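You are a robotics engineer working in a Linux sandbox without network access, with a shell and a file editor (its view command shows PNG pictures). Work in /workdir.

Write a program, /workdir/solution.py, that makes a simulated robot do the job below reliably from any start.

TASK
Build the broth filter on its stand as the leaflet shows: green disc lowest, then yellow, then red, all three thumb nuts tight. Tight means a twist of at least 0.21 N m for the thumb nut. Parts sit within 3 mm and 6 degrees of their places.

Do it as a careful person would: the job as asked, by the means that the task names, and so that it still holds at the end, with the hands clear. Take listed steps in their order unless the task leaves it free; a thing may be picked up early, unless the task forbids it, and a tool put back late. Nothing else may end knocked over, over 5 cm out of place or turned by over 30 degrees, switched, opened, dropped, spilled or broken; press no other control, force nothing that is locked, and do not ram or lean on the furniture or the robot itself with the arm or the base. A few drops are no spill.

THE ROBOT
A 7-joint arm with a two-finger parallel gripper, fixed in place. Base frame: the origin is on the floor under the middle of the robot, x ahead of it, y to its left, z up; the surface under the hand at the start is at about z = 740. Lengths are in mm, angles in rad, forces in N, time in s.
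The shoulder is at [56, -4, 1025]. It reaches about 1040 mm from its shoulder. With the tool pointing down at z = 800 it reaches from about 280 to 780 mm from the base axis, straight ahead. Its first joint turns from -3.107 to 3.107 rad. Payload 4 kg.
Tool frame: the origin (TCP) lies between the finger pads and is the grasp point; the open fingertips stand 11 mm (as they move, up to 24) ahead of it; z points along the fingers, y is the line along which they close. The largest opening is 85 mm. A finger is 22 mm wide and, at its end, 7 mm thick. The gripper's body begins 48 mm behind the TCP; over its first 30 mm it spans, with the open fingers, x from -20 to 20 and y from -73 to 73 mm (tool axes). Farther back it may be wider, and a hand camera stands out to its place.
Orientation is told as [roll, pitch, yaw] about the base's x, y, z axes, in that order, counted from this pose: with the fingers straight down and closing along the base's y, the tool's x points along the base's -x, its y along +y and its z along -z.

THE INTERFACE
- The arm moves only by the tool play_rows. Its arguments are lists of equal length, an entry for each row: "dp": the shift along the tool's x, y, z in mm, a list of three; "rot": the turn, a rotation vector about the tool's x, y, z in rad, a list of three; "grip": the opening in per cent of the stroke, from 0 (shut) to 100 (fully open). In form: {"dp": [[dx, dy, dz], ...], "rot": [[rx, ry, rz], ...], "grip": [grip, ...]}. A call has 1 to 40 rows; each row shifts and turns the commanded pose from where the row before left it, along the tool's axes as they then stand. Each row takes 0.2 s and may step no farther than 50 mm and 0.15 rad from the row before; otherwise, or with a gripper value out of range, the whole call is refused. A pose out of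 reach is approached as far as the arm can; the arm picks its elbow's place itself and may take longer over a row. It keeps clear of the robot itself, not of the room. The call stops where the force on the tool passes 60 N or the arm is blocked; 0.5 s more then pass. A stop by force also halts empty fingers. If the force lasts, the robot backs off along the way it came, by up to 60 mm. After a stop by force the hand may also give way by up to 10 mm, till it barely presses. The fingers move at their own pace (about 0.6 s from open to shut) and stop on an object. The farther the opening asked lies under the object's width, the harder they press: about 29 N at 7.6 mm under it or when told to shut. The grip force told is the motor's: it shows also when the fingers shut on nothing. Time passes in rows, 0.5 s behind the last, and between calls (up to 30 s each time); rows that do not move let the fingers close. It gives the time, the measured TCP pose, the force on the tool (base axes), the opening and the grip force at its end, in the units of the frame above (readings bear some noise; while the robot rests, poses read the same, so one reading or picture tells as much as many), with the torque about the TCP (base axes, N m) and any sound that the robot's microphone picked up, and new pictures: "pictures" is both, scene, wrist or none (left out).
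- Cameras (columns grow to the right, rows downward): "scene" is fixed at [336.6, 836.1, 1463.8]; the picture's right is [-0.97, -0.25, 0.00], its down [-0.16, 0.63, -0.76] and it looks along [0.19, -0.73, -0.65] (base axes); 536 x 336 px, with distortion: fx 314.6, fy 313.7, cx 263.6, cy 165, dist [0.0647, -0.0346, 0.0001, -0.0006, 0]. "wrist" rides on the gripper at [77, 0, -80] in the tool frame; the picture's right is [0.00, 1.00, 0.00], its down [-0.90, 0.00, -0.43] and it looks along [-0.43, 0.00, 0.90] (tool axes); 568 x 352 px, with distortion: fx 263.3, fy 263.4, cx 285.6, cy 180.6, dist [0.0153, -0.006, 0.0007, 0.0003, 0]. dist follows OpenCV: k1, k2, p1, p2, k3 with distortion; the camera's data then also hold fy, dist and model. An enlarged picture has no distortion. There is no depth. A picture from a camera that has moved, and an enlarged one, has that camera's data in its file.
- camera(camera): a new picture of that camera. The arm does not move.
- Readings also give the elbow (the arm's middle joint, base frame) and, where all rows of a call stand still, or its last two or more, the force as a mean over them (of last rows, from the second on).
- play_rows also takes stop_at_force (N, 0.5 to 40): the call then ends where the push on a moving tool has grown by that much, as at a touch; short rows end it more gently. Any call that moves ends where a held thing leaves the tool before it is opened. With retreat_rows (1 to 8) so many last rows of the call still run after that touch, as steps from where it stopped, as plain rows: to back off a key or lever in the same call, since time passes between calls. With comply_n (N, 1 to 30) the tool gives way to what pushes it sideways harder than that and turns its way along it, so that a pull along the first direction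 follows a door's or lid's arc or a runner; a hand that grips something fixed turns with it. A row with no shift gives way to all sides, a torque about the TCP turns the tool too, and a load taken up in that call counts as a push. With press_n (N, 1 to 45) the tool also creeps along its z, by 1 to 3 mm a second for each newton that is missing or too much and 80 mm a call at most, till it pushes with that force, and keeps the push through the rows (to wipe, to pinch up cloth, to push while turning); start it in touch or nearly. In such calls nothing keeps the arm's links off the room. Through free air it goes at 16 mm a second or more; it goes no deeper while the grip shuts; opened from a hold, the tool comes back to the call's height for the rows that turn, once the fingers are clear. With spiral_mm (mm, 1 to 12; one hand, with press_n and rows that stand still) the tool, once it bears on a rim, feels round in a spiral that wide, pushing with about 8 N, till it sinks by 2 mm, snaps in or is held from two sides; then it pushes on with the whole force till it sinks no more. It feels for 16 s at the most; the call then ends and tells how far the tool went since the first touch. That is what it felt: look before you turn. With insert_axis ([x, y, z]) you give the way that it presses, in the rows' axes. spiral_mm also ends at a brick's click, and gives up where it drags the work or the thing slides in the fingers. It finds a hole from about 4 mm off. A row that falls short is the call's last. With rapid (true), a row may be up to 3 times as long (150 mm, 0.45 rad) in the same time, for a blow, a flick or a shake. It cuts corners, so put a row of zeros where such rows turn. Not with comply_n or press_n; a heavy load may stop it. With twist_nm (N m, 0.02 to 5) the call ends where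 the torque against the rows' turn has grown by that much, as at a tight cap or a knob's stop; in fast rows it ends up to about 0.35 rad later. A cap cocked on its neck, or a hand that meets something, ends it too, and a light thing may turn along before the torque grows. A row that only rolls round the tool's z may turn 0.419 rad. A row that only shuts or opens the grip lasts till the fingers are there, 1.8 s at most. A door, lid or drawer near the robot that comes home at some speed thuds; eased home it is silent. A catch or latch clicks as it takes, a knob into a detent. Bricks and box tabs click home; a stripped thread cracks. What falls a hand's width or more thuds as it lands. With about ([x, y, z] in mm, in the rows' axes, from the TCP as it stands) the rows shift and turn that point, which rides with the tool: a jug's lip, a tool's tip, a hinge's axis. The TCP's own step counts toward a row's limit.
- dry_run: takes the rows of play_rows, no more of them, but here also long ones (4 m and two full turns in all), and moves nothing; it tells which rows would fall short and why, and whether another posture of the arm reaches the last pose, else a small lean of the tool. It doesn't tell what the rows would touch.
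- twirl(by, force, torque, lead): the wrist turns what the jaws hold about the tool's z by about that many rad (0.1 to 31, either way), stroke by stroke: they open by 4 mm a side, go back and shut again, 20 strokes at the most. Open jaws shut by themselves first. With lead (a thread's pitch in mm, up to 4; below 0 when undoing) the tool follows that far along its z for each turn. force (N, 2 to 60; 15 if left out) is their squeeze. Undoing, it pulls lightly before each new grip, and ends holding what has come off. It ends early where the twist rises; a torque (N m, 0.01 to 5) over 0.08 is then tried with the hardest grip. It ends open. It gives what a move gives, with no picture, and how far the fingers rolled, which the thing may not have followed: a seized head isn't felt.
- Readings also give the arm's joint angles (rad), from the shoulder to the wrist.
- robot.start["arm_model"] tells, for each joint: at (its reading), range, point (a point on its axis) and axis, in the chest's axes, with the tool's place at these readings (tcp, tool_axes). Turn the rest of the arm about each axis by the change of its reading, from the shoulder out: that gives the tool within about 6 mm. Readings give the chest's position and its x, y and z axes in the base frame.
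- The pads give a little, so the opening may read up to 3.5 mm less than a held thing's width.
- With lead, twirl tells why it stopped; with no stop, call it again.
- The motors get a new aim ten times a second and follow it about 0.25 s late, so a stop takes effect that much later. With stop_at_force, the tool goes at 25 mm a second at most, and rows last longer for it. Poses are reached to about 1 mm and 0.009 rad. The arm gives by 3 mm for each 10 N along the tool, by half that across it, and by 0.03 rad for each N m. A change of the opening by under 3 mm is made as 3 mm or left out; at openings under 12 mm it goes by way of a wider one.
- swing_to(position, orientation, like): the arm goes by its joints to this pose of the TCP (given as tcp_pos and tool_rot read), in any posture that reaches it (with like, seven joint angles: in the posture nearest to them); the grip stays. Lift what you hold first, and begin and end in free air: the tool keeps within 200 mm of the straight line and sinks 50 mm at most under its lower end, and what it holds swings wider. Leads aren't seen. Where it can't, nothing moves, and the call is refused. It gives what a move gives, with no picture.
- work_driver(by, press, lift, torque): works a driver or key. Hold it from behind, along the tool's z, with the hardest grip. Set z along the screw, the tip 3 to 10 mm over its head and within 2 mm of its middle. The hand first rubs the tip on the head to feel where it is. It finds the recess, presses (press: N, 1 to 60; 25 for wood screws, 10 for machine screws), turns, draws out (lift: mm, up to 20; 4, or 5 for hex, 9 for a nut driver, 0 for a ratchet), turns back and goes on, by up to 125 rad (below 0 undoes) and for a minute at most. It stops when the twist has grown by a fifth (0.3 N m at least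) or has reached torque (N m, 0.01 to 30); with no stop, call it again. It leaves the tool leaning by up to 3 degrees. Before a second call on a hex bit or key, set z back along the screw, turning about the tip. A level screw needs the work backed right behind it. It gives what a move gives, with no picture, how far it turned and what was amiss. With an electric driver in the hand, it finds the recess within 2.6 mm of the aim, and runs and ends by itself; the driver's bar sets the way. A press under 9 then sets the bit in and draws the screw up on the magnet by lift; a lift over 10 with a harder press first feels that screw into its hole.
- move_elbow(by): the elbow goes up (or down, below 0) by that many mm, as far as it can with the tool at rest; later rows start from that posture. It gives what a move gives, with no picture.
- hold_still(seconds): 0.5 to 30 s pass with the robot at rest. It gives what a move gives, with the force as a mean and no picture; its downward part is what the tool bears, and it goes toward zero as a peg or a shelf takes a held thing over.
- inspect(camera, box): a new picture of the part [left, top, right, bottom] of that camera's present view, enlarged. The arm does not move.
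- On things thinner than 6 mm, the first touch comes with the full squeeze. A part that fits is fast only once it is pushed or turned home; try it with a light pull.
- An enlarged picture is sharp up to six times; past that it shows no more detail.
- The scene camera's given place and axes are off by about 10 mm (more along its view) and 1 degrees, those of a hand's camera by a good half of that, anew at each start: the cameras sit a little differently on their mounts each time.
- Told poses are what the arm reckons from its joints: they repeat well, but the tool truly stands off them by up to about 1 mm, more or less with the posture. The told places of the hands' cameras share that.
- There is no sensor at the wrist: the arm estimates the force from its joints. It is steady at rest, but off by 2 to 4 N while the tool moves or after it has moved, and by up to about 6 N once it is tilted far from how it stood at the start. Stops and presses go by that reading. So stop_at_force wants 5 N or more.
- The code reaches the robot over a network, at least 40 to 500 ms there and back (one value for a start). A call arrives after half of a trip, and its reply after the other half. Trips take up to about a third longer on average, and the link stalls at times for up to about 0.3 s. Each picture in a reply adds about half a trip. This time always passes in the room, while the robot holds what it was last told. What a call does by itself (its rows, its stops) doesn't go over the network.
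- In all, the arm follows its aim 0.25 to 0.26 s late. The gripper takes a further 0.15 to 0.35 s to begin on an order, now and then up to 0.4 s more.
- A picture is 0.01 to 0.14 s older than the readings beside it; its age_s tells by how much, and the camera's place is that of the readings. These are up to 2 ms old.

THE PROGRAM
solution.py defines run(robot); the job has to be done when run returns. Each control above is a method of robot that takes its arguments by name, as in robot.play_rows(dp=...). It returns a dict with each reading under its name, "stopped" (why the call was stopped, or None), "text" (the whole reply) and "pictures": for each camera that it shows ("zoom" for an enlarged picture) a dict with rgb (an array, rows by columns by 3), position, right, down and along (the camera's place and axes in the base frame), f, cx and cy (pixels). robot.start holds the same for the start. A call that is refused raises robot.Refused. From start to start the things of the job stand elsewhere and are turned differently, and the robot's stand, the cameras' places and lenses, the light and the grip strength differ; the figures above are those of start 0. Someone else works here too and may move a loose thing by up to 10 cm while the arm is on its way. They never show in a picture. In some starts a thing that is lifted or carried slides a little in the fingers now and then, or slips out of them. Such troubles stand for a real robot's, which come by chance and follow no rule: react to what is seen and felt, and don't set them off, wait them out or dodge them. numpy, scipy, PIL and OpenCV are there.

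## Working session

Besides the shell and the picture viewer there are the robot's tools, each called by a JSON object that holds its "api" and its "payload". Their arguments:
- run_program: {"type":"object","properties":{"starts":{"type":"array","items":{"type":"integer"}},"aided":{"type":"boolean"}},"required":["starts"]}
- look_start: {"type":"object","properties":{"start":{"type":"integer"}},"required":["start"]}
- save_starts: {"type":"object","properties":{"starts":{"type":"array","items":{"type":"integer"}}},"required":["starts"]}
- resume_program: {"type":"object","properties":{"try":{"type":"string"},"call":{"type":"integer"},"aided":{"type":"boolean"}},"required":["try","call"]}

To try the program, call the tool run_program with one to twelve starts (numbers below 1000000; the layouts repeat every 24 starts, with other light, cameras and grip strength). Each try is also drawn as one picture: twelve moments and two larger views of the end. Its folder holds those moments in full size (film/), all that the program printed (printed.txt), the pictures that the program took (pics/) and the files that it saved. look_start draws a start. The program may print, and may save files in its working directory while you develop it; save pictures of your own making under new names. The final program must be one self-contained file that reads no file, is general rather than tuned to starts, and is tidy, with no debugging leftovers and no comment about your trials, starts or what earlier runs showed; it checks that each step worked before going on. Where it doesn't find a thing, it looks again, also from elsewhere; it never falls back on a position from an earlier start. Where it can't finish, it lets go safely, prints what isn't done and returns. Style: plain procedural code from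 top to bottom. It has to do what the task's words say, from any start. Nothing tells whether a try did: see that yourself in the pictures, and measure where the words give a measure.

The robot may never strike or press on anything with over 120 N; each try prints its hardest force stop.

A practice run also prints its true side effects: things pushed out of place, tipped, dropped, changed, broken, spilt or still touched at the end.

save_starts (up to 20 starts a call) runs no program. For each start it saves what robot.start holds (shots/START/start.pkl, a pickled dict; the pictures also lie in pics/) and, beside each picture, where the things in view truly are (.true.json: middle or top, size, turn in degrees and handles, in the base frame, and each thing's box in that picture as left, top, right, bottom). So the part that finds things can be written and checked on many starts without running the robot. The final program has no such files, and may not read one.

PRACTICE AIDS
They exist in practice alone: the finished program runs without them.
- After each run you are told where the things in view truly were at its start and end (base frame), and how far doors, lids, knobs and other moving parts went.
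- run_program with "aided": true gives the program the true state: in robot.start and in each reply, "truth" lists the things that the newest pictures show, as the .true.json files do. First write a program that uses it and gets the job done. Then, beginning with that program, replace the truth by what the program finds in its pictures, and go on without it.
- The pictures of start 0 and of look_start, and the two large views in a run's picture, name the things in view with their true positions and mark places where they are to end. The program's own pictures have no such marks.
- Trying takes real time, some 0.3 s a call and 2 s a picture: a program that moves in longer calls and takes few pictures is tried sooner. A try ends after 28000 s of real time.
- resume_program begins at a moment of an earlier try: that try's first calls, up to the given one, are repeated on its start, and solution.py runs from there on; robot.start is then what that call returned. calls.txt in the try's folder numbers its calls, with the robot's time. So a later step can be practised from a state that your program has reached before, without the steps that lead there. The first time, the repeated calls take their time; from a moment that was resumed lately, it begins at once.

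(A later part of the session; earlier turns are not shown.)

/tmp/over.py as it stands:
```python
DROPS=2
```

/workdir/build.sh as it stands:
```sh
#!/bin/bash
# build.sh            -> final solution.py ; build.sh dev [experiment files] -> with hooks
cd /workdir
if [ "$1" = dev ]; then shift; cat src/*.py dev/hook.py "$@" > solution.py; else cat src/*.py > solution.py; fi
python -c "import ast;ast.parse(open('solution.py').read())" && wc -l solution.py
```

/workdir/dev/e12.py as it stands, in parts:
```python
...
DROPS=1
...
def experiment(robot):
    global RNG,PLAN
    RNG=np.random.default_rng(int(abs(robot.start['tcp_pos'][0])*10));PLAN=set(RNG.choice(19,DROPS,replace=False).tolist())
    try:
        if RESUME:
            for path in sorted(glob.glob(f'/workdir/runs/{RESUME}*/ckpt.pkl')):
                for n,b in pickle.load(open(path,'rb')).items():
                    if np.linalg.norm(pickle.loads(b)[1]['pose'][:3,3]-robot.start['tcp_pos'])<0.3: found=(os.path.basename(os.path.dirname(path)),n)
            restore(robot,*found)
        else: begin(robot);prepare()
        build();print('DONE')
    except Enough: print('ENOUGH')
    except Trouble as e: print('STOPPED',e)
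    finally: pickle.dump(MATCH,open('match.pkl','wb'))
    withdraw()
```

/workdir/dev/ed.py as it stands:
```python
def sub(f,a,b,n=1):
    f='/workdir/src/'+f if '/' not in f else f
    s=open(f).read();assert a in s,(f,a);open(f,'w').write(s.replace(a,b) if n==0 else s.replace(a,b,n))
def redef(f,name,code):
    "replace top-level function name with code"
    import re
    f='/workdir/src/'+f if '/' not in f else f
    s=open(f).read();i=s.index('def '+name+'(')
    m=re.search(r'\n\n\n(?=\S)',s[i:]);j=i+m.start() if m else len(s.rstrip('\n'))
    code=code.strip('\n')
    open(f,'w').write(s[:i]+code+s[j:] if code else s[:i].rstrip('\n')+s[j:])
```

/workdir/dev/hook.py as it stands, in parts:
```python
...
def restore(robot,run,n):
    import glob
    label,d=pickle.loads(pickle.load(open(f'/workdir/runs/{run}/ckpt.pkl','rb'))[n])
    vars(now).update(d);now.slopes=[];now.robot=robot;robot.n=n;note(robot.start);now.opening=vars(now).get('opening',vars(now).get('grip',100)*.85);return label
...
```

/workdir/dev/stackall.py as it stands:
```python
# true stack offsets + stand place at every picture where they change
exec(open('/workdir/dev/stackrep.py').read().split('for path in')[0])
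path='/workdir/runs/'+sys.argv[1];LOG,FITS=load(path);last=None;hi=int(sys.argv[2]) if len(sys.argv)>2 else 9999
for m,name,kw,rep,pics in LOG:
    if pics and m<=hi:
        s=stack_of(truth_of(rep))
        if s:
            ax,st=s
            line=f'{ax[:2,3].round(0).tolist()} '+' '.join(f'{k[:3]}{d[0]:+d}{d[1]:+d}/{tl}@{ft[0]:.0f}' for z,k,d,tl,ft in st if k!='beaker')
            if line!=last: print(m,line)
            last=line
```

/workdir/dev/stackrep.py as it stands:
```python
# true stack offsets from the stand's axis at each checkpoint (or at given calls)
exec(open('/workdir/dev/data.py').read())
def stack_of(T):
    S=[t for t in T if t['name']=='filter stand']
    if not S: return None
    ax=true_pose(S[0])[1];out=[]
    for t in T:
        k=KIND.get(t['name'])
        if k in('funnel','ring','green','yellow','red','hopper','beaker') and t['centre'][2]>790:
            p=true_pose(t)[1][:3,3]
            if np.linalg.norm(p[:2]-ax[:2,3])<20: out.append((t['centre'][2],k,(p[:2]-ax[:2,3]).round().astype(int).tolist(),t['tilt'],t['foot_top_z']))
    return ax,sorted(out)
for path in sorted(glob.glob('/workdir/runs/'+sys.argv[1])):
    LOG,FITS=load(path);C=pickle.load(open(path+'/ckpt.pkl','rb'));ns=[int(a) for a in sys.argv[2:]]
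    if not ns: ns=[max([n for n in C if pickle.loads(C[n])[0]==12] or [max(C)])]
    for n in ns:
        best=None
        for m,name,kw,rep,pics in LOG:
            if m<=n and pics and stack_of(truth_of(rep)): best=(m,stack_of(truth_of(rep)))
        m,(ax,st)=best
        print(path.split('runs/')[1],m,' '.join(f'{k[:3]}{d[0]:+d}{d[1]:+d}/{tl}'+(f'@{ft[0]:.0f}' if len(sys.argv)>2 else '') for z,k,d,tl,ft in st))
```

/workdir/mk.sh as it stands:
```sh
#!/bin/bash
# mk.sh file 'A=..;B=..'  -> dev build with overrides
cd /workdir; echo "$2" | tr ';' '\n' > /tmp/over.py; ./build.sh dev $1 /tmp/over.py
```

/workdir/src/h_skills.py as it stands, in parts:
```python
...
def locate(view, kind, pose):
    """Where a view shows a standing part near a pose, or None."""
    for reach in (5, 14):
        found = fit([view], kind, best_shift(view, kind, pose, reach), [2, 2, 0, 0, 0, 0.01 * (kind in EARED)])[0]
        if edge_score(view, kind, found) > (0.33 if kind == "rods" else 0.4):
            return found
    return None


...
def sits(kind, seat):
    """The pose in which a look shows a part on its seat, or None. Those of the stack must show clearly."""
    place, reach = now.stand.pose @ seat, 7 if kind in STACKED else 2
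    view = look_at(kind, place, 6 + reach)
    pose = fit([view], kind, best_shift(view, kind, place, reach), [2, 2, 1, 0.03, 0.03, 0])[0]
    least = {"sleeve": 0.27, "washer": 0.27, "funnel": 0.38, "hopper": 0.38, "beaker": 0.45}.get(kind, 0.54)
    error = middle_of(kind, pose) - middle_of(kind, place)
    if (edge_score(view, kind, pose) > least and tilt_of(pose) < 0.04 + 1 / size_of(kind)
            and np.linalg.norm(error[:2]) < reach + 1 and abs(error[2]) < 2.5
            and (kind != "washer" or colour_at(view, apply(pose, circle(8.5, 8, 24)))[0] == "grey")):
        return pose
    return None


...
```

```bash
cd /workdir && sed -i 's/, "beaker": 0.45}.get(kind, 0.54)/}.get(kind, 0.54)/' src/h_skills.py && sed -n '/^def in_sight/,/^def edge_score(/p;/^def rested/,$p' src/d_see.py
```

```text
def in_sight(view, points):
    """Which points lie within the picture and are not behind a finger."""
    pixels = project(view, points)
    seen = np.all((pixels > 3) & (pixels < np.array(view.rgb.shape[1::-1]) - 4), axis=-1)
    to_tool = inverse(view.tool)
    eye = apply(to_tool, eye_of(view)[:3, 3])
    rays = apply(to_tool, points) - eye + 1e-9
    for low, high in finger_outline(view.gap):
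        a, b = (low - now.doubt - eye) / rays, (high + now.doubt - eye) / rays
        seen &= np.minimum(a, b).max(-1) > np.minimum(np.maximum(a, b).min(-1), 1)
    return seen


def is_hidden(points, eye, part):
    """Which points lie behind a part as seen from eye, all in the part's frame."""
    hidden = np.zeros(len(points), bool)
    rays = unit(eye - points)
    for body in part.bodies:
        (_, low), (radius, high) = body.outline.min(0), body.outline.max(0)
        middle, reach = body.at + Z * (low + high) / 2, np.hypot(radius, (high - low) / 2)
        nearest = ((middle - points) * rays).sum(1)
        close = (np.linalg.norm(points + nearest[:, None] * rays - middle, axis=1) < reach) & (nearest > -reach)
        depths = np.maximum(nearest[close, None] - reach, 0.6) + np.arange(0, 2 * reach, 1.2)
        way = points[close, None] + rays[close, None] * depths[..., None] - body.at
        column = np.minimum(4 * np.linalg.norm(way[..., :2], axis=-1), 239)
        row = np.clip(4 * way[..., 2] + 8, 0, 1199)
        hidden[close] |= body.section[np.round(row).astype(int), np.round(column).astype(int)].any(1)
    return hidden


def edges_of(kind, pose, view):
    """Points on the edges of a part that a view shows, and the edges' directions, in the part's frame."""
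    part = SHAPES[kind]
    eye = apply(inverse(pose), eye_of(view)[:3, 3])
    points, tangents = [], []
    for body in part.bodies:
        for radius, height in body.rims:
            rim = circle(radius, height, int(16 + 1.8 * radius))
            points.append(body.at + rim)
            tangents.append(unit(np.cross(Z, rim)))
        toward = (eye - body.at) * [1, 1, 0]
        for radius, low, high in body.flanks:
            cosine = radius / max(np.linalg.norm(toward), 1e-9)
            for side in (-1, 1) if cosine < 0.8 else ():
                out = radius * apply(turn(Z * side * np.arccos(cosine)), unit(toward))
                heights = np.linspace(low, high, int(2 + min(22, (high - low) / 2.5)))
                points.append(body.at + out + heights[:, None] * Z)
                tangents.append(np.tile(Z, (len(heights), 1)))
    for a, b in part.lines:
        if a[2] > 0 or np.cross(b - a, Z) @ (eye - a) > 0:
            points.append(np.linspace(a, b, 32)[1:-1])
            tangents.append(np.tile(unit(b - a), (30, 1)))
    points, tangents = np.vstack(points), np.vstack(tangents)
    seen = in_sight(view, apply(pose, points))
    points, tangents = points[seen], tangents[seen]
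    others = [(k, p) for k, p in view.covers if k != kind or np.linalg.norm(p[:3, 3] - pose[:3, 3]) > 16]
    for other, other_pose in [(kind, pose)] + others:
        into = inverse(other_pose) @ pose
        seen = ~is_hidden(apply(into, points), apply(into, eye), SHAPES[other])
        points, tangents = points[seen], tangents[seen]
    return points, tangents


def across_edges(view, points, tangents):
    """Directions across edges as a view sees them, and the size of a pixel there."""
    rays = points - eye_of(view)[:3, 3]
    return unit(np.cross(tangents, rays)), np.median(rays @ eye_of(view)[:3, 2]) / view.focal[0]


def slopes_of(view, sigma):
    """How a picture's tone changes to the right and downward, when it is blurred by about sigma pixels."""
    sigma = 1.25 ** round(np.log(max(1.0, sigma)) / np.log(1.25))
    for other, other_sigma, slopes in now.slopes:
        if other is view and other_sigma == sigma:
            return slopes
    tone = cv2.GaussianBlur(view.tone, (0, 0), sigma)
    slopes = [cv2.Sobel(tone, cv2.CV_32F, dx, 1 - dx, ksize=1) * sigma for dx in (1, 0)]
    now.slopes = now.slopes[-4:] + [(view, sigma, slopes)]
    return slopes


def edge_matches(view, kind, pose, trials, blur):
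    """For trial poses near a pose: how well each point of a part's edges lies on the picture's, and how they run."""
    points, tangents = edges_of(kind, pose, view)
    if len(points) < 12:
        return np.zeros((len(trials), 1)), np.ones((len(trials), 1, 2))
    keep = slice(None, None, len(points) // 220 + 1)
    points, tangents = points[keep], tangents[keep]
    pixel = across_edges(view, apply(pose, points), tangents @ pose[:3, :3].T)[1]
    slopes = slopes_of(view, blur / pixel)
    world = points @ trials[:, :3, :3].transpose(0, 2, 1) + trials[:, None, :3, 3]
    pixels = project(view, world)
    along = unit(project(view, world + 0.1 * tangents @ trials[:, :3, :3].transpose(0, 2, 1)) - pixels)
    du, dv = (sample(slope, pixels) for slope in slopes)
    crossing = np.sqrt(((du * along[..., 1:] - dv * along[..., :1]) ** 2).mean(-1))
    lengthwise = np.sqrt(((du * along[..., :1] + dv * along[..., 1:]) ** 2).mean(-1))
    return np.maximum(crossing - lengthwise, 0) / (crossing + 0.05), along


def edge_scores(view, kind, pose, trials, blur):
    return edge_matches(view, kind, pose, trials, blur)[0].mean(1)


def edge_score(view, kind, pose):
def rested(kind, poses, floor):
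    """Poses raised or lowered till the part just touches a level floor."""
    poses, up = np.array(poses), np.array(poses)[..., 2, :3]
    slant = np.hypot(up[..., :1], up[..., 1:2])
    lows = [up @ body.at + (up[..., 2:] * body.outline[:, 1] - slant * body.outline[:, 0]).min(-1)
            for body in SHAPES[kind].bodies]
    poses[..., 2, 3] = floor - np.min(lows, axis=0)
    return poses


def home_in(views, kind, pose, frame, spreads, floor=None):
    """Tries poses scattered ever more closely round the best so far, along and about the axes of frame."""
    scatter = np.random.default_rng(0).normal(size=(240, 6)) * spreads
    scatter[0], half, axes = 0, Z * SHAPES[kind].height / 2, frame[:3, :3]
    while True:
        trials = np.tile(np.eye(4), (len(scatter), 1, 1))
        trials[:, :3, :3] = Rotation.from_rotvec(scatter[:, 3:] @ axes.T).as_matrix() @ pose[:3, :3]
        trials[:, :3, 3] = middle_of(kind, pose) + scatter[:, :3] @ axes.T - trials[:, :3, :3] @ half
        trials = trials if floor is None else rested(kind, trials, floor)
        spread = scatter[:, :3].std(0).max()
        scores = np.mean([edge_scores(view, kind, pose, trials, 0.2 + 0.5 * spread) for view in views], axis=0)
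        pose, scatter = trials[scores.argmax()], -0.68 * scatter
        if spread < 0.35:
            return pose, scores.max()


def edge_offsets(view, kind, pose, window):
    """For points on a part's edges: the way across, how far off the picture's edge is, and a weight."""
    points, tangents = edges_of(kind, pose, view)
    if len(points) < 12:
        return np.zeros((0, 3)), np.zeros((0, 3)), np.zeros(0), np.zeros(0)
    points, tangents = apply(pose, points), tangents @ pose[:3, :3].T
    across, pixel = across_edges(view, points, tangents)
    window = max(window, 1.5 * pixel)
    steps = np.arange(-np.ceil(4 * window / pixel) - 2, np.ceil(4 * window / pixel) + 3) * pixel / 2
    grid = (points[:, None, None] + across[:, None, None] * steps[:, None, None]
            + tangents[:, None, None] * (np.arange(-2, 3) * 1.2 * pixel)[:, None])
    profile = sample(cv2.GaussianBlur(view.tone, (0, 0), 0.9), project(view, grid)).mean(2)
    slope = np.sqrt(((profile[:, 2:] - profile[:, :-2]) ** 2).mean(-1))
    left, middle, right = slope[:, :-2], slope[:, 1:-1], slope[:, 2:]
    peaks = np.where((middle >= left) & (middle > right), middle, 0)
    pick = (np.sqrt(peaks) * np.exp(-0.5 * (steps[2:-2] / window) ** 2)).argmax(1)
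    left, middle, right, peak = (a[np.arange(len(pick)), pick] for a in (left, middle, right, peaks))
    offsets = steps[2:-2][pick] + pixel / 4 * np.clip((left - right) / np.minimum(left - 2 * middle + right, -1e-9), -1, 1)
    weights = peak ** 2 / (peak ** 2 + 0.015 ** 2) / (1 + (offsets / (0.6 * window)) ** 2) ** 2
    return points, across, offsets, weights


def fit(views, kind, pose, freedom, frame=None, mount_freedom=None):
    """Draws a part's pose onto the edges in views. Returns it and the share of its edges that fit.

    freedom tells how far it may plausibly shift along and turn about the axes of frame.
    With mount_freedom, the camera's place on the hand is corrected as well.
    """
    frame = shift(pose[:3, 3]) if frame is None else frame
    scale = np.r_[freedom, np.zeros(6) if mount_freedom is None else mount_freedom]
    total = np.zeros(12)
    for window in (1.2, 0.9, 0.6, 0.45, 0.35, 0.35):
        normal, target, shares = np.eye(12), -total, []
        for view in views:
            points, across, offsets, weights = edge_offsets(view, kind, pose, window)
            rows = []
            for sign, axes in ((1, frame), (-1, eye_of(view))):
                way = across @ axes[:3, :3]
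                rows += [sign * way, sign * np.cross(apply(inverse(axes), points), way)]
            rows = np.hstack(rows) * scale / 0.6
            normal += rows.T @ (rows * weights[:, None])
            target = target + rows.T @ (offsets / 0.6 * weights)
            shares.append(weights.mean() if len(weights) else 0.0)
        step = np.linalg.solve(normal, target)
        total += step
        step = step * scale
        pose = frame @ shift(step[:3]) @ turn(step[3:6]) @ inverse(frame) @ pose
        now.mount = now.mount @ shift(step[6:9]) @ turn(step[9:])
    return pose, float(np.mean(shares))
```

```bash
cd /workdir && python - <<'EOF'
exec(open('/workdir/dev/ed.py').read())
sub('/workdir/dev/e12.py',"            restore(robot,*found)\n","            restore(robot,*found);vars(now).setdefault('reseatings',0);vars(now).setdefault('table_tone',np.log([140.,140,140]))\n")
EOF
./mk.sh dev/e12.py 'RESUME="039";LAST=13;DROPS=0'
```

```text
2317 solution.py
```

{"api": "resume_program", "payload": {"try": "039_start19", "call": 236, "aided": true}}

```text
start 19: the program ran to its end; ended at 645 s after 113 calls; force stops 0; side effects: none; picture: runs/042_start19/film.png
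truly, at the start (base frame, mm): filter stand middle [498.0, 346.0, 874.0], turned -131.0 degrees; steel beaker middle [383.0, 716.0, 781.0], turned 116.0 degrees; funnel plate middle [552.0, 131.0, 753.0], turned -45.0 degrees; seal ring middle [356.0, 223.0, 749.0], turned 77.0 degrees; fine filter disc middle [290.0, 614.0, 753.0], turned -130.0 degrees; seal ring middle [360.0, 495.0, 749.0], turned 156.0 degrees; medium filter disc middle [190.0, 461.0, 753.0], turned -26.0 degrees; seal ring middle [116.0, 572.0, 749.0], turned -61.0 degrees; coarse filter disc middle [259.0, 363.0, 753.0], turned 169.0 degrees; seal ring middle [496.0, 637.0, 749.0], turned -131.0 degrees; filter hopper middle [671.0, 252.0, 769.0], turned -37.0 degrees; long sleeve middle [704.0, -21.0, 794.0], turned -45.0 degrees; thick washer middle [750.0, 92.0, 756.0], turned -66.0 degrees; long sleeve middle [743.0, 18.0, 794.0], turned -45.0 degrees; thick washer middle [827.0, 171.0, 744.0], turned 83.0 degrees; long sleeve middle [782.0, 57.0, 794.0], turned -45.0 degrees
truly, at the end (base frame, mm): filter stand middle [498.0, 346.0, 874.0], turned -131.0 degrees; steel beaker middle [488.0, 357.0, 799.0], turned -136.0 degrees; funnel plate middle [501.0, 345.0, 862.0], turned -131.0 degrees; seal ring middle [486.0, 358.0, 876.0], turned 66.0 degrees; fine filter disc middle [487.0, 359.0, 891.0], turned 180.0 degrees; seal ring middle [487.0, 357.0, 934.0], turned 103.0 degrees; medium filter disc middle [487.0, 357.0, 920.0], turned -78.0 degrees; seal ring middle [487.0, 358.0, 905.0], turned -132.0 degrees; coarse filter disc middle [487.0, 357.0, 948.0], turned 127.0 degrees; seal ring middle [486.0, 357.0, 963.0], turned -138.0 degrees; filter hopper middle [490.0, 376.0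, 993.0], turned -11.0 degrees; long sleeve middle [544.0, 307.0, 806.0], turned 29.0 degrees; thick washer middle [750.0, 92.0, 756.0], turned -66.0 degrees; thick washer middle [827.0, 171.0, 744.0], turned 83.0 degrees; long sleeve middle [415.0, 332.0, 806.0], turned 162.0 degrees; thick washer middle [544.0, 306.0, 990.0], turned 27.0 degrees
#347 ENOUGH
#349 cpu 32 calls 114
```

```bash
cd /workdir && sed -i 's/^    if pics and m<=hi:/    if pics and m<=hi and len(stack_of(truth_of(rep)) or [])>0:/' dev/stackall.py; python dev/stackall.py 042_start19 | grep -v "@9[0-9][0-9] *XX" | tail -12; grep "fit#.* funnel" runs/042_start19/detail.txt | cut -c1-110; grep "^==" runs/042_start19/detail.txt
```

```text
249 [487.0, 356.0] fun+0+2/0@849 rin-1+2/0@868 gre+0+3/0@878 rin+0+3/0@897 yel+0+4/0@940
257 [487.0, 356.0] fun+0+2/0@849 rin-1+2/0@867 gre+0+3/0@878 rin+0+2/0@896 yel+0+1/0@907
267 [487.0, 356.0] fun+0+2/0@849 rin-1+2/0@867 gre+0+3/0@878 rin+0+2/0@896 yel+0+1/0@907 rin-2+1/0@957
268 [487.0, 356.0] fun+0+2/0@849 rin-1+2/0@867 gre+0+3/0@878 rin+0+2/0@896 yel+0+1/0@907 rin-2+1/0@958
275 [487.0, 356.0] fun+0+2/0@849 rin-1+2/0@867 gre+0+3/0@878 rin+0+2/0@896 yel+0+1/0@907 rin+0+0/0@925
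285 [487.0, 356.0] fun+0+2/0@849 rin-1+2/0@867 gre+0+3/0@878 rin+0+2/0@896 yel+0+1/0@907 rin+0+0/0@925 red+0+1/1@969
293 [487.0, 356.0] fun+0+2/0@849 rin-1+2/0@867 gre+0+3/0@878 rin+0+2/0@896 yel+0+1/0@907 rin+0+1/0@925 red+0+1/0@936
303 [487.0, 356.0] fun+0+2/0@849 rin-1+2/0@867 gre+0+3/0@878 rin+0+2/0@896 yel+0+1/0@907 rin+0+1/0@925 red+0+1/0@936 rin+0+0/1@986
311 [487.0, 356.0] fun+0+2/0@849 rin-1+2/0@867 gre+0+3/0@878 rin+0+2/0@896 yel+0+1/0@907 rin+0+1/0@925 red+0+1/0@936 rin+0+0/0@954
323 [487.0, 356.0] fun+0+2/0@849 rin-1+2/0@867 gre+0+3/0@878 rin+0+2/0@896 yel+0+1/0@907 rin+0+1/0@925 red+0+1/0@936 rin+0+0/0@954 hop+0+3/0@1022
330 [487.0, 356.0] fun+0+2/0@849 rin-1+2/0@867 gre+0+3/0@878 rin+0+2/0@896 yel+0+1/0@907 rin+0+1/0@925 red+0+1/0@935 rin+0+0/0@954 hop+0+2/0@964
347 [487.0, 356.0] fun+0+2/0@849 rin-1+2/0@867 gre+0+3/0@878 rin+0+2/0@896 yel+0+1/0@907 rin+0+1/0@925 red+0+1/0@935 rin-1+1/0@954 hop+0+2/0@964
   fit#247 funnel q0.44 e0.42 at [486.4, 357.8, 849.0] moved [0.1, 0.1, 0.0] turn [-0.0, -0.0, 0.0]
   fit#250 funnel q0.43 e0.42 at [486.2, 357.8, 849.0] moved [-0.2, 0.0, 0.0] turn [0.0, 0.0, -0.0]
   fit#268 funnel q0.44 e0.42 at [486.3, 357.5, 849.0] moved [0.1, 0.1, 0.0] turn [-0.0, -0.0, 0.1]
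   fit#286 funnel q0.45 e0.42 at [486.0, 357.5, 849.0] moved [0.2, 0.1, 0.0] turn [0.0, 0.0, -0.1]
   fit#304 funnel q0.34 e0.41 at [486.3, 357.4, 849.0] moved [-0.2, -0.1, 0.0] turn [-0.0, -0.0, 0.1]
== 8 call 236 t 472.5
== 9 call 257 t 501.9
== 10 call 275 t 530.6
== 11 call 293 t 556.3
== 12 call 311 t 581.7
== 13 call 330 t 613.1
```

```bash
cd /workdir && sed -i 's/> (0.33 if kind == "rods" else 0.4):/> (0.33 if kind in ("rods", "funnel") else 0.4):/' src/h_skills.py
./mk.sh dev/e12.py 'DROPS=1'
```

```text
2315 solution.py
```

{"api": "run_program", "payload": {"starts": [45,47,41,38,34,43,42,44,37,39], "aided": true}}

```text
start 45: the program ran to its end; ended at 1391 s after 594 calls; force stops 0; side effects: none; picture: runs/043_start45/film.png
truly, at the start (base frame, mm): filter stand middle [577.0, 208.0, 874.0], turned -90.0 degrees; steel beaker middle [740.0, 382.0, 781.0], turned 2.0 degrees; funnel plate middle [479.0, 2.0, 753.0], turned -89.0 degrees; seal ring middle [431.0, 372.0, 749.0], turned -30.0 degrees; fine filter disc middle [547.0, 583.0, 753.0], turned -152.0 degrees; seal ring middle [615.0, 396.0, 749.0], turned -14.0 degrees; medium filter disc middle [428.0, 501.0, 753.0], turned -98.0 degrees; seal ring middle [418.0, 634.0, 749.0], turned -90.0 degrees; coarse filter disc middle [408.0, 164.0, 753.0], turned 113.0 degrees; seal ring middle [716.0, 553.0, 749.0], turned -65.0 degrees; filter hopper middle [641.0, 9.0, 769.0], turned -91.0 degrees; long sleeve middle [483.0, -211.0, 794.0], turned -89.0 degrees; thick washer middle [696.0, 121.0, 744.0], turned 110.0 degrees; long sleeve middle [538.0, -210.0, 794.0], turned -89.0 degrees; thick washer middle [692.0, -125.0, 744.0], turned 150.0 degrees;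 long sleeve middle [593.0, -210.0, 794.0], turned -89.0 degrees
truly, at the end (base frame, mm): filter stand middle [577.0, 211.0, 874.0], turned -92.0 degrees; steel beaker middle [562.0, 212.0, 799.0], turned 19.0 degrees; funnel plate middle [553.0, 229.0, 862.0], turned 28.0 degrees; seal ring middle [563.0, 212.0, 876.0], turned -14.0 degrees; seal ring middle [563.0, 212.0, 905.0], turned -56.0 degrees; medium filter disc middle [563.0, 212.0, 920.0], turned -90.0 degrees; seal ring middle [563.0, 212.0, 934.0], turned -113.0 degrees; coarse filter disc middle [563.0, 212.0, 949.0], turned 80.0 degrees; seal ring middle [563.0, 211.0, 963.0], turned -115.0 degrees; filter hopper middle [581.0, 210.0, 993.0], turned -92.0 degrees; thick washer middle [526.0, 278.0, 991.0], turned -93.0 degrees; long sleeve middle [526.0, 278.0, 806.0], turned -87.0 degrees; thick washer middle [638.0, 208.0, 990.0], turned -51.0 degrees; thick washer middle [521.0, 147.0, 990.0], turned 122.0 degrees; thumb nut middle [637.0, 209.0, 1002.0], turned -67.0 degrees; thumb nut middle [521.0, 147.0, 1002.0], turned -142.0 degrees
#296 DROP ring at [476.0, 400.0, 870.0]
#297 ring: the ring is not in the fingers; trying again.
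#592 DONE
#594 cpu 167 calls 595

start 47: the program ran to its end; ended at 1665 s after 721 calls; force stops 0; side effects: none; picture: runs/043_start47/film.png
truly, at the start (base frame, mm): filter stand middle [465.0, 275.0, 874.0], turned -45.0 degrees; steel beaker middle [540.0, 410.0, 781.0], turned 119.0 degrees; funnel plate middle [542.0, 49.0, 753.0], turned -58.0 degrees; seal ring middle [234.0, 272.0, 749.0], turned -42.0 degrees; fine filter disc middle [208.0, 486.0, 753.0], turned 65.0 degrees; seal ring middle [396.0, 496.0, 749.0], turned -44.0 degrees; medium filter disc middle [173.0, 356.0, 753.0], turned -131.0 degrees; seal ring middle [91.0, 439.0, 749.0], turned -57.0 degrees; coarse filter disc middle [337.0, 190.0, 753.0], turned 171.0 degrees; seal ring middle [320.0, 605.0, 749.0], turned 74.0 degrees; filter hopper middle [676.0, 173.0, 769.0], turned -47.0 degrees; long sleeve middle [704.0, -92.0, 794.0], turned -45.0 degrees; thick washer middle [737.0, -8.0, 756.0], turned -166.0 degrees; long sleeve middle [743.0, -53.0, 794.0], turned -45.0 degrees; thick washer middle [641.0, -136.0, 744.0], turned -98.0 degrees; long sleeve middle [782.0, -14.0, 794.0], turned -45.0 degrees
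truly, at the end (base frame, mm): filter stand middle [462.0, 277.0, 874.0], turned -46.0 degrees; steel beaker middle [451.0, 266.0, 799.0], turned -89.0 degrees; funnel plate middle [466.0, 279.0, 862.0], turned -46.0 degrees; seal ring middle [452.0, 266.0, 876.0], turned -66.0 degrees; seal ring middle [452.0, 266.0, 934.0], turned -80.0 degrees; medium filter disc middle [452.0, 266.0, 920.0], turned 143.0 degrees; seal ring middle [452.0, 266.0, 905.0], turned -93.0 degrees; coarse filter disc middle [452.0, 266.0, 948.0], turned -124.0 degrees; seal ring middle [451.0, 265.0, 963.0], turned 127.0 degrees; filter hopper middle [465.0, 279.0, 994.0], turned -46.0 degrees; thick washer middle [378.0, 287.0, 990.0], turned -155.0 degrees; thick washer middle [506.0, 320.0, 991.0], turned -64.0 degrees; long sleeve middle [470.0, 192.0, 806.0], turned -43.0 degrees; thick washer middle [470.0, 192.0, 991.0], turned 117.0 degrees; thumb nut middle [470.0, 193.0, 1003.0], turned 171.0 degrees; thumb nut middle [506.0, 319.0, 1003.0], turned -50.0 degrees
#356 DROP nut at [721.0, -164.0, 826.0]
#357 nut: the nut is not in the fingers; trying again.
#602 nut: the stand is not as it was; trying again.
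#719 DONE
#721 cpu 202 calls 722

start 41: the program ran to its end; ended at 1731 s after 767 calls; force stops 0; side effects: none; picture: runs/043_start41/film.png
truly, at the start (base frame, mm): filter stand middle [486.0, -94.0, 874.0], turned -91.0 degrees; steel beaker middle [653.0, -12.0, 781.0], turned 1.0 degrees; funnel plate middle [338.0, -337.0, 753.0], turned 165.0 degrees; seal ring middle [325.0, -93.0, 749.0], turned -171.0 degrees; fine filter disc middle [472.0, 230.0, 753.0], turned 153.0 degrees; seal ring middle [455.0, 89.0, 749.0], turned 155.0 degrees; medium filter disc middle [330.0, 128.0, 753.0], turned 90.0 degrees; seal ring middle [316.0, 262.0, 749.0], turned -99.0 degrees; coarse filter disc middle [298.0, 18.0, 753.0], turned -91.0 degrees; seal ring middle [595.0, 208.0, 749.0], turned -118.0 degrees; filter hopper middle [537.0, -354.0, 769.0], turned -76.0 degrees; long sleeve middle [385.0, -568.0, 794.0], turned -89.0 degrees; thick washer middle [369.0, -172.0, 744.0], turned 169.0 degrees; long sleeve middle [440.0, -567.0, 794.0], turned -89.0 degrees; thick washer middle [408.0, -456.0, 751.0], turned 166.0 degrees; long sleeve middle [494.0, -567.0, 794.0], turned -89.0 degrees
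truly, at the end (base frame, mm): filter stand middle [489.0, -93.0, 874.0], turned -93.0 degrees; steel beaker middle [474.0, -92.0, 799.0], turned 98.0 degrees; funnel plate middle [464.0, -109.0, 862.0], turned 147.0 degrees; seal ring middle [474.0, -93.0, 876.0], turned -116.0 degrees; fine filter disc middle [474.0, -93.0, 891.0], turned 141.0 degrees; seal ring middle [474.0, -92.0, 905.0], turned 130.0 degrees; medium filter disc middle [474.0, -93.0, 920.0], turned 108.0 degrees; seal ring middle [474.0, -93.0, 963.0], turned 54.0 degrees; coarse filter disc middle [474.0, -93.0, 949.0], turned -113.0 degrees; seal ring middle [474.0, -93.0, 934.0], turned -90.0 degrees; filter hopper middle [493.0, -93.0, 994.0], turned -93.0 degrees; long sleeve middle [550.0, -96.0, 806.0], turned -138.0 degrees; thick washer middle [549.0, -95.0, 990.0], turned -76.0 degrees; long sleeve middle [438.0, -25.0, 806.0], turned 160.0 degrees; thick washer middle [439.0, -24.0, 990.0], turned -85.0 degrees; long sleeve middle [432.0, -156.0, 806.0], turned 54.0 degrees
#211 DROP sleeve at [474.0, -537.0, 932.0]
#212 sleeve: the sleeve is not in the fingers; trying again.
#384 ring: the ring is not in the fingers; trying again.
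#765 DONE
#767 cpu 225 calls 768

start 38: the program ran to its end; ended at 3291 s after 2108 calls; force stops 0; side effects: bf medium on the floor; picture: runs/043_start38/film.png
truly, at the start (base frame, mm): filter stand middle [376.0, 410.0, 874.0], turned 41.0 degrees; steel beaker middle [398.0, 641.0, 781.0], turned 110.0 degrees; funnel plate middle [414.0, 160.0, 753.0], turned -165.0 degrees; seal ring middle [185.0, 427.0, 749.0], turned -132.0 degrees; fine filter disc middle [61.0, 621.0, 753.0], turned -30.0 degrees; seal ring middle [258.0, 534.0, 749.0], turned -79.0 degrees; medium filter disc middle [36.0, 463.0, 753.0], turned -42.0 degrees; seal ring middle [-42.0, 554.0, 749.0], turned 124.0 degrees; coarse filter disc middle [229.0, 314.0, 753.0], turned -165.0 degrees; seal ring middle [308.0, 718.0, 749.0], turned -130.0 degrees; filter hopper middle [531.0, 303.0, 769.0], turned -45.0 degrees; long sleeve middle [623.0, 10.0, 794.0], turned -44.0 degrees; long sleeve middle [661.0, 50.0, 794.0], turned -44.0 degrees; thick washer middle [776.0, 171.0, 744.0], turned -146.0 degrees; long sleeve middle [700.0, 89.0, 794.0], turned -44.0 degrees; thick washer middle [656.0, 180.0, 750.0], turned -167.0 degrees
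truly, at the end (base frame, mm): filter stand middle [376.0, 410.0, 874.0], turned 41.0 degrees; steel beaker middle [386.0, 399.0, 799.0], turned 46.0 degrees; funnel plate middle [405.0, 403.0, 862.0], turned -79.0 degrees; seal ring middle [386.0, 400.0, 876.0], turned -144.0 degrees; fine filter disc middle [386.0, 400.0, 891.0], turned 71.0 degrees; seal ring middle [258.0, 534.0, 749.0], turned -79.0 degrees; medium filter disc middle [155.0, 490.0, 13.0], turned -80.0 degrees; seal ring middle [386.0, 400.0, 905.0], turned 97.0 degrees; coarse filter disc middle [229.0, 314.0, 753.0], turned -165.0 degrees; seal ring middle [308.0, 718.0, 749.0], turned -130.0 degrees; filter hopper middle [531.0, 303.0, 769.0], turned -45.0 degrees; long sleeve middle [335.0, 456.0, 806.0], turned -43.0 degrees; thick washer middle [312.0, 246.0, 744.0], turned -177.0 degrees; long sleeve middle [361.0, 326.0, 806.0], turned 141.0 degrees; thick washer middle [776.0, 171.0, 744.0], turned -146.0 degrees; long sleeve middle [460.0, 414.0, 806.0], turned 156.0 degrees
#169 beaker: the beaker is not in the fingers; trying again.
#253 beaker: the beaker is not where it was; trying again.
#368 DROP ring at [-8.0, 542.0, 874.0]
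#369 ring: the ring is not in the fingers; trying again.
#558 yellow: no yellow was found; trying again.
#730 yellow: no yellow was found; trying again.
#902 yellow: no yellow was found; trying again.
#1074 yellow: no yellow was found; trying again.
#1246 yellow: no yellow was found; trying again.
#1418 yellow: no yellow was found; trying again.
#1590 yellow: no yellow was found; trying again.
#1762 yellow: no yellow was found; trying again.
#1934 yellow: no yellow was found; trying again.
#2106 yellow: no yellow was found; trying again.
#2106 STOPPED no yellow was found
#2108 cpu 1398 calls 2109

start 34: the program ran to its end; ended at 3457 s after 2017 calls; force stops 0; side effects: none; picture: runs/043_start34/film.png
truly, at the start (base frame, mm): filter stand middle [443.0, 341.0, 874.0], turned -46.0 degrees; steel beaker middle [329.0, 534.0, 781.0], turned 160.0 degrees; funnel plate middle [486.0, 91.0, 753.0], turned -41.0 degrees; seal ring middle [261.0, 263.0, 749.0], turned -90.0 degrees; fine filter disc middle [142.0, 558.0, 753.0], turned -42.0 degrees; seal ring middle [216.0, 488.0, 749.0], turned -45.0 degrees; medium filter disc middle [125.0, 405.0, 753.0], turned -65.0 degrees; seal ring middle [34.0, 473.0, 749.0], turned -46.0 degrees; coarse filter disc middle [295.0, 419.0, 753.0], turned -127.0 degrees; seal ring middle [292.0, 657.0, 749.0], turned 46.0 degrees; filter hopper middle [601.0, 213.0, 769.0], turned -50.0 degrees; long sleeve middle [683.0, -17.0, 794.0], turned -46.0 degrees; thick washer middle [516.0, -36.0, 744.0], turned -48.0 degrees; long sleeve middle [723.0, 21.0, 794.0], turned -46.0 degrees; thick washer middle [644.0, -86.0, 744.0], turned 165.0 degrees; long sleeve middle [762.0, 60.0, 794.0],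 turned -46.0 degrees
truly, at the end (base frame, mm): filter stand middle [443.0, 341.0, 874.0], turned -46.0 degrees; steel beaker middle [329.0, 534.0, 781.0], turned 160.0 degrees; funnel plate middle [486.0, 91.0, 753.0], turned -41.0 degrees; seal ring middle [261.0, 263.0, 749.0], turned -90.0 degrees; fine filter disc middle [142.0, 558.0, 753.0], turned -42.0 degrees; seal ring middle [216.0, 488.0, 749.0], turned -45.0 degrees; medium filter disc middle [125.0, 405.0, 753.0], turned -65.0 degrees; seal ring middle [34.0, 473.0, 749.0], turned -46.0 degrees; coarse filter disc middle [295.0, 419.0, 753.0], turned -127.0 degrees; seal ring middle [292.0, 657.0, 749.0], turned 46.0 degrees; filter hopper middle [601.0, 213.0, 769.0], turned -50.0 degrees; long sleeve middle [683.0, -17.0, 794.0], turned -50.0 degrees; thick washer middle [516.0, -36.0, 744.0], turned -48.0 degrees; long sleeve middle [488.0, 384.0, 806.0], turned 39.0 degrees; thick washer middle [644.0, -86.0, 744.0], turned 165.0 degrees; long sleeve middle [359.0, 352.0, 806.0], turned -41.0 degrees
#183 sleeve: the sleeve is not in the fingers; trying again.
#400 sleeve: what looked like the sleeve is none; trying again.
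#572 sleeve: what looked like the sleeve is none; trying again.
#706 sleeve: what looked like the sleeve is none; trying again.
#902 sleeve: what looked like the sleeve is none; trying again.
#1116 sleeve: no sleeve was found; trying again.
#1275 sleeve: what looked like the sleeve is none; trying again.
#1448 sleeve: the sleeve is not where it was; trying again.
#1640 sleeve: what looked like the sleeve is none; trying again.
#1819 sleeve: what looked like the sleeve is none; trying again.
#2014 sleeve: what looked like the sleeve is none; trying again.
#2014 STOPPED what looked like the sleeve is none
#2017 cpu 699 calls 2018

start 43: the program ran to its end; ended at 1297 s after 604 calls; force stops 0; side effects: none; picture: runs/043_start43/film.png
truly, at the start (base frame, mm): filter stand middle [498.0, 347.0, 874.0], turned -131.0 degrees; steel beaker middle [383.0, 716.0, 781.0], turned 116.0 degrees; funnel plate middle [552.0, 131.0, 753.0], turned -45.0 degrees; seal ring middle [356.0, 223.0, 749.0], turned 77.0 degrees; fine filter disc middle [290.0, 614.0, 753.0], turned -130.0 degrees; seal ring middle [359.0, 496.0, 749.0], turned 156.0 degrees; medium filter disc middle [190.0, 461.0, 753.0], turned -26.0 degrees; seal ring middle [116.0, 572.0, 749.0], turned -61.0 degrees; coarse filter disc middle [259.0, 364.0, 753.0], turned 169.0 degrees; seal ring middle [496.0, 638.0, 749.0], turned -131.0 degrees; filter hopper middle [671.0, 252.0, 769.0], turned -37.0 degrees; long sleeve middle [704.0, -21.0, 794.0], turned -45.0 degrees; thick washer middle [749.0, 92.0, 756.0], turned -66.0 degrees; long sleeve middle [743.0, 18.0, 794.0], turned -45.0 degrees; thick washer middle [827.0, 171.0, 744.0], turned 83.0 degrees; long sleeve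 middle [782.0, 57.0, 794.0], turned -45.0 degrees
truly, at the end (base frame, mm): filter stand middle [496.0, 348.0, 874.0], turned -135.0 degrees; steel beaker middle [486.0, 359.0, 799.0], turned -139.0 degrees; funnel plate middle [500.0, 345.0, 862.0], turned -135.0 degrees; seal ring middle [486.0, 359.0, 876.0], turned 123.0 degrees; fine filter disc middle [487.0, 360.0, 891.0], turned 175.0 degrees; seal ring middle [487.0, 359.0, 934.0], turned 102.0 degrees; medium filter disc middle [487.0, 360.0, 920.0], turned -81.0 degrees; seal ring middle [487.0, 360.0, 905.0], turned -139.0 degrees; coarse filter disc middle [487.0, 359.0, 949.0], turned 124.0 degrees; seal ring middle [486.0, 359.0, 963.0], turned -142.0 degrees; filter hopper middle [490.0, 377.0, 994.0], turned -15.0 degrees; long sleeve middle [540.0, 306.0, 806.0], turned 46.0 degrees; thick washer middle [504.0, 432.0, 990.0], turned 17.0 degrees; long sleeve middle [505.0, 432.0, 806.0], turned -115.0 degrees; thick washer middle [412.0, 338.0, 990.0], turned -112.0 degrees; thick washer middle [540.0, 305.0, 991.0], turned 14.0 degrees
#145 funnel: the funnel is not where it was; trying again.
#220 DROP ring at [150.0, 560.0, 832.0]
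#221 ring: the ring is not in the fingers; trying again.
#602 DONE
#604 cpu 163 calls 605

start 42: the program ran to its end; ended at 1404 s after 656 calls; force stops 0; side effects: none; picture: runs/043_start42/film.png
truly, at the start (base frame, mm): filter stand middle [318.0, 495.0, 874.0], turned 137.0 degrees; steel beaker middle [428.0, 662.0, 781.0], turned 52.0 degrees; funnel plate middle [422.0, 168.0, 753.0], turned -39.0 degrees; seal ring middle [225.0, 360.0, 749.0], turned -117.0 degrees; fine filter disc middle [85.0, 637.0, 753.0], turned -38.0 degrees; seal ring middle [142.0, 544.0, 749.0], turned -36.0 degrees; medium filter disc middle [108.0, 433.0, 753.0], turned -50.0 degrees; seal ring middle [4.0, 494.0, 749.0], turned 128.0 degrees; coarse filter disc middle [312.0, 273.0, 753.0], turned 146.0 degrees; seal ring middle [310.0, 705.0, 749.0], turned -141.0 degrees; filter hopper middle [566.0, 289.0, 769.0], turned -55.0 degrees; long sleeve middle [598.0, 14.0, 794.0], turned -45.0 degrees; thick washer middle [678.0, 5.0, 744.0], turned -179.0 degrees; long sleeve middle [637.0, 53.0, 794.0], turned -45.0 degrees; thick washer middle [565.0, 45.0, 756.0], turned -78.0 degrees; long sleeve middle [676.0, 92.0, 794.0], turned -45.0 degrees
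truly, at the end (base frame, mm): filter stand middle [318.0, 492.0, 874.0], turned 136.0 degrees; steel beaker middle [328.0, 503.0, 799.0], turned -112.0 degrees; funnel plate middle [323.0, 522.0, 862.0], turned 16.0 degrees; seal ring middle [329.0, 503.0, 876.0], turned -60.0 degrees; fine filter disc middle [329.0, 503.0, 891.0], turned 28.0 degrees; seal ring middle [328.0, 503.0, 934.0], turned -60.0 degrees; medium filter disc middle [329.0, 503.0, 920.0], turned -85.0 degrees; seal ring middle [329.0, 503.0, 905.0], turned 64.0 degrees; coarse filter disc middle [329.0, 503.0, 949.0], turned 143.0 degrees; seal ring middle [329.0, 503.0, 963.0], turned 178.0 degrees; filter hopper middle [323.0, 521.0, 994.0], turned 16.0 degrees; long sleeve middle [276.0, 449.0, 806.0], turned 81.0 degrees; thick washer middle [307.0, 576.0, 990.0], turned -43.0 degrees; long sleeve middle [403.0, 484.0, 806.0], turned 51.0 degrees; thick washer middle [275.0, 448.0, 990.0], turned 21.0 degrees; long sleeve middle [307.0, 576.0, 806.0], turned -70.0 degrees
#112 DROP sleeve at [553.0, 208.0, 1001.0]
#113 sleeve: the sleeve is not in the fingers; trying again.
#652 DONE
#656 cpu 190 calls 657

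start 44: the program ran to its end; ended at 1458 s after 671 calls; force stops 0; side effects: none; picture: runs/043_start44/film.png
truly, at the start (base frame, mm): filter stand middle [430.0, 380.0, 874.0], turned -45.0 degrees; steel beaker middle [498.0, 576.0, 781.0], turned 90.0 degrees; funnel plate middle [451.0, 126.0, 753.0], turned 62.0 degrees; seal ring middle [309.0, 262.0, 749.0], turned 79.0 degrees; fine filter disc middle [226.0, 622.0, 753.0], turned 45.0 degrees; seal ring middle [234.0, 370.0, 749.0], turned 128.0 degrees; medium filter disc middle [153.0, 487.0, 753.0], turned -76.0 degrees; seal ring middle [52.0, 573.0, 749.0], turned -15.0 degrees; coarse filter disc middle [336.0, 544.0, 753.0], turned 138.0 degrees; seal ring middle [321.0, 714.0, 749.0], turned -145.0 degrees; filter hopper middle [632.0, 278.0, 769.0], turned -43.0 degrees; long sleeve middle [669.0, 14.0, 794.0], turned -45.0 degrees; thick washer middle [664.0, -89.0, 744.0], turned -166.0 degrees; long sleeve middle [708.0, 53.0, 794.0], turned -45.0 degrees; thick washer middle [589.0, -7.0, 744.0], turned 41.0 degrees; long sleeve middle [747.0, 92.0, 794.0], turned -45.0 degrees
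truly, at the end (base frame, mm): filter stand middle [429.0, 377.0, 874.0], turned -46.0 degrees; steel beaker middle [418.0, 367.0, 799.0], turned 3.0 degrees; funnel plate middle [422.0, 348.0, 862.0], turned -166.0 degrees; seal ring middle [417.0, 368.0, 876.0], turned 95.0 degrees; fine filter disc middle [416.0, 367.0, 891.0], turned 70.0 degrees; seal ring middle [416.0, 367.0, 905.0], turned 92.0 degrees; medium filter disc middle [415.0, 368.0, 920.0], turned -50.0 degrees; seal ring middle [415.0, 367.0, 934.0], turned 29.0 degrees; coarse filter disc middle [416.0, 366.0, 949.0], turned -83.0 degrees; seal ring middle [416.0, 367.0, 963.0], turned 158.0 degrees; filter hopper middle [431.0, 380.0, 994.0], turned -46.0 degrees; thick washer middle [435.0, 293.0, 991.0], turned 163.0 degrees; long sleeve middle [345.0, 387.0, 806.0], turned -156.0 degrees; thick washer middle [472.0, 420.0, 991.0], turned 164.0 degrees; long sleeve middle [436.0, 292.0, 806.0], turned 168.0 degrees; thick washer middle [344.0, 388.0, 990.0], turned 141.0 degrees
#259 ring: the ring is not in the fingers; trying again.
#340 DROP red at [335.0, 545.0, 988.0]
#341 red: the red is not in the fingers; trying again.
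#669 DONE
#671 cpu 198 calls 672

start 37: the program ran to its end; ended at 1506 s after 640 calls; force stops 0; side effects: none; picture: runs/043_start37/film.png
truly, at the start (base frame, mm): filter stand middle [381.0, 331.0, 874.0], turned -45.0 degrees; steel beaker middle [247.0, 413.0, 781.0], turned 149.0 degrees; funnel plate middle [477.0, 109.0, 753.0], turned -47.0 degrees; seal ring middle [261.0, 242.0, 749.0], turned -140.0 degrees; fine filter disc middle [379.0, 536.0, 753.0], turned -46.0 degrees; seal ring middle [174.0, 501.0, 749.0], turned -33.0 degrees; medium filter disc middle [103.0, 420.0, 753.0], turned -53.0 degrees; seal ring middle [17.0, 521.0, 749.0], turned -154.0 degrees; coarse filter disc middle [417.0, 674.0, 753.0], turned 149.0 degrees; seal ring middle [310.0, 617.0, 749.0], turned -60.0 degrees; filter hopper middle [577.0, 256.0, 769.0], turned -147.0 degrees; long sleeve middle [634.0, -21.0, 794.0], turned -45.0 degrees; thick washer middle [365.0, 80.0, 744.0], turned 42.0 degrees; long sleeve middle [672.0, 18.0, 794.0], turned -45.0 degrees; thick washer middle [572.0, -28.0, 744.0], turned -108.0 degrees; long sleeve middle [711.0, 57.0, 794.0], turned -45.0 degrees
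truly, at the end (base frame, mm): filter stand middle [381.0, 329.0, 874.0], turned -47.0 degrees; steel beaker middle [370.0, 319.0, 799.0], turned -179.0 degrees; funnel plate middle [352.0, 324.0, 862.0], turned 73.0 degrees; seal ring middle [371.0, 319.0, 876.0], turned -79.0 degrees; fine filter disc middle [370.0, 319.0, 891.0], turned -23.0 degrees; seal ring middle [370.0, 319.0, 905.0], turned -77.0 degrees; medium filter disc middle [370.0, 319.0, 920.0], turned -31.0 degrees; seal ring middle [370.0, 319.0, 934.0], turned -138.0 degrees; coarse filter disc middle [371.0, 319.0, 948.0], turned 42.0 degrees; seal ring middle [370.0, 319.0, 963.0], turned -38.0 degrees; filter hopper middle [374.0, 300.0, 993.0], turned -167.0 degrees; thick washer middle [426.0, 370.0, 990.0], turned 87.0 degrees; thick washer middle [298.0, 341.0, 990.0], turned -13.0 degrees; thumb nut middle [387.0, 244.0, 1002.0], turned 42.0 degrees; thumb nut middle [298.0, 341.0, 1002.0], turned 9.0 degrees; thumb nut middle [426.0, 370.0, 1002.0], turned 163.0 degrees
#231 DROP yellow at [102.0, 420.0, 823.0]
#232 yellow: the yellow is not in the fingers; trying again.
#268 ring: the ring is not in the fingers; trying again.
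#316 red: the red is not where it was; trying again.
#638 DONE
#640 cpu 180 calls 641

start 39: the program ran to its end; ended at 3236 s after 1725 calls; force stops 0; side effects: none; picture: runs/043_start39/film.png
truly, at the start (base frame, mm): filter stand middle [418.0, 442.0, 874.0], turned -38.0 degrees; steel beaker middle [393.0, 687.0, 781.0], turned -148.0 degrees; funnel plate middle [462.0, 190.0, 753.0], turned 44.0 degrees; seal ring middle [184.0, 414.0, 749.0], turned 149.0 degrees; fine filter disc middle [84.0, 641.0, 753.0], turned -37.0 degrees; seal ring middle [248.0, 564.0, 749.0], turned -24.0 degrees; medium filter disc middle [102.0, 513.0, 753.0], turned -46.0 degrees; seal ring middle [-4.0, 581.0, 749.0], turned -54.0 degrees; coarse filter disc middle [289.0, 322.0, 753.0], turned 54.0 degrees; seal ring middle [277.0, 743.0, 749.0], turned 119.0 degrees; filter hopper middle [591.0, 318.0, 769.0], turned -44.0 degrees; long sleeve middle [634.0, 50.0, 794.0], turned -45.0 degrees; thick washer middle [624.0, 185.0, 756.0], turned -85.0 degrees; long sleeve middle [672.0, 89.0, 794.0], turned -45.0 degrees; thick washer middle [799.0, 118.0, 744.0], turned 8.0 degrees; long sleeve middle [711.0, 128.0, 794.0], turned -45.0 degrees
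truly, at the end (base frame, mm): filter stand middle [419.0, 443.0, 874.0], turned -38.0 degrees; steel beaker middle [411.0, 431.0, 799.0], turned -98.0 degrees; funnel plate middle [422.0, 446.0, 862.0], turned -38.0 degrees; seal ring middle [411.0, 431.0, 876.0], turned -42.0 degrees; fine filter disc middle [410.0, 431.0, 891.0], turned -26.0 degrees; seal ring middle [410.0, 431.0, 905.0], turned -49.0 degrees; medium filter disc middle [411.0, 431.0, 920.0], turned -143.0 degrees; seal ring middle [411.0, 431.0, 934.0], turned -30.0 degrees; coarse filter disc middle [412.0, 431.0, 949.0], turned 46.0 degrees; seal ring middle [412.0, 432.0, 963.0], turned 178.0 degrees; filter hopper middle [422.0, 447.0, 994.0], turned -38.0 degrees; long sleeve middle [457.0, 491.0, 806.0], turned 114.0 degrees; thick washer middle [335.0, 441.0, 991.0], turned -62.0 degrees; long sleeve middle [335.0, 441.0, 806.0], turned -111.0 degrees; thick washer middle [439.0, 361.0, 991.0], turned -179.0 degrees; long sleeve middle [438.0, 361.0, 806.0], turned 157.0 degrees
#141 beaker: the beaker is not in the fingers; trying again.
#193 ring: the ring is not in the fingers; trying again.
#300 ring: the ring is not in the fingers; trying again.
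#354 ring: the ring is not where it was; trying again.
#406 ring: the ring is not in the fingers; trying again.
#500 ring: what looked like the ring is none; trying again.
#556 DROP ring at [451.0, 225.0, 956.0]
#557 ring: the ring is not in the fingers; trying again.
#695 washer: the washer had shifted in the fingers; trying again.
#797 nut: the nut is not in the fingers; trying again.
#1056 nut: no nut was found; trying again.
#1164 nut: the nut is not where it was; trying again.
#1446 nut: no nut was found; trying again.
#1486 nut: the fingers met something beside the nut; trying again.
#1505 nut: the nut is not where it was; trying again.
#1507 nut: the arm was stopped on its way (stopped in row 3: the held thing left the tool; the commanded pose is now the measured one); trying again.
#1602 nut: the fingers met something beside the nut; trying again.
#1704 nut: the fingers met something beside the nut; trying again.
#1721 nut: the fingers met something beside the nut; trying again.
#1721 STOPPED the fingers met something beside the nut
#1725 cpu 841 calls 1726
```

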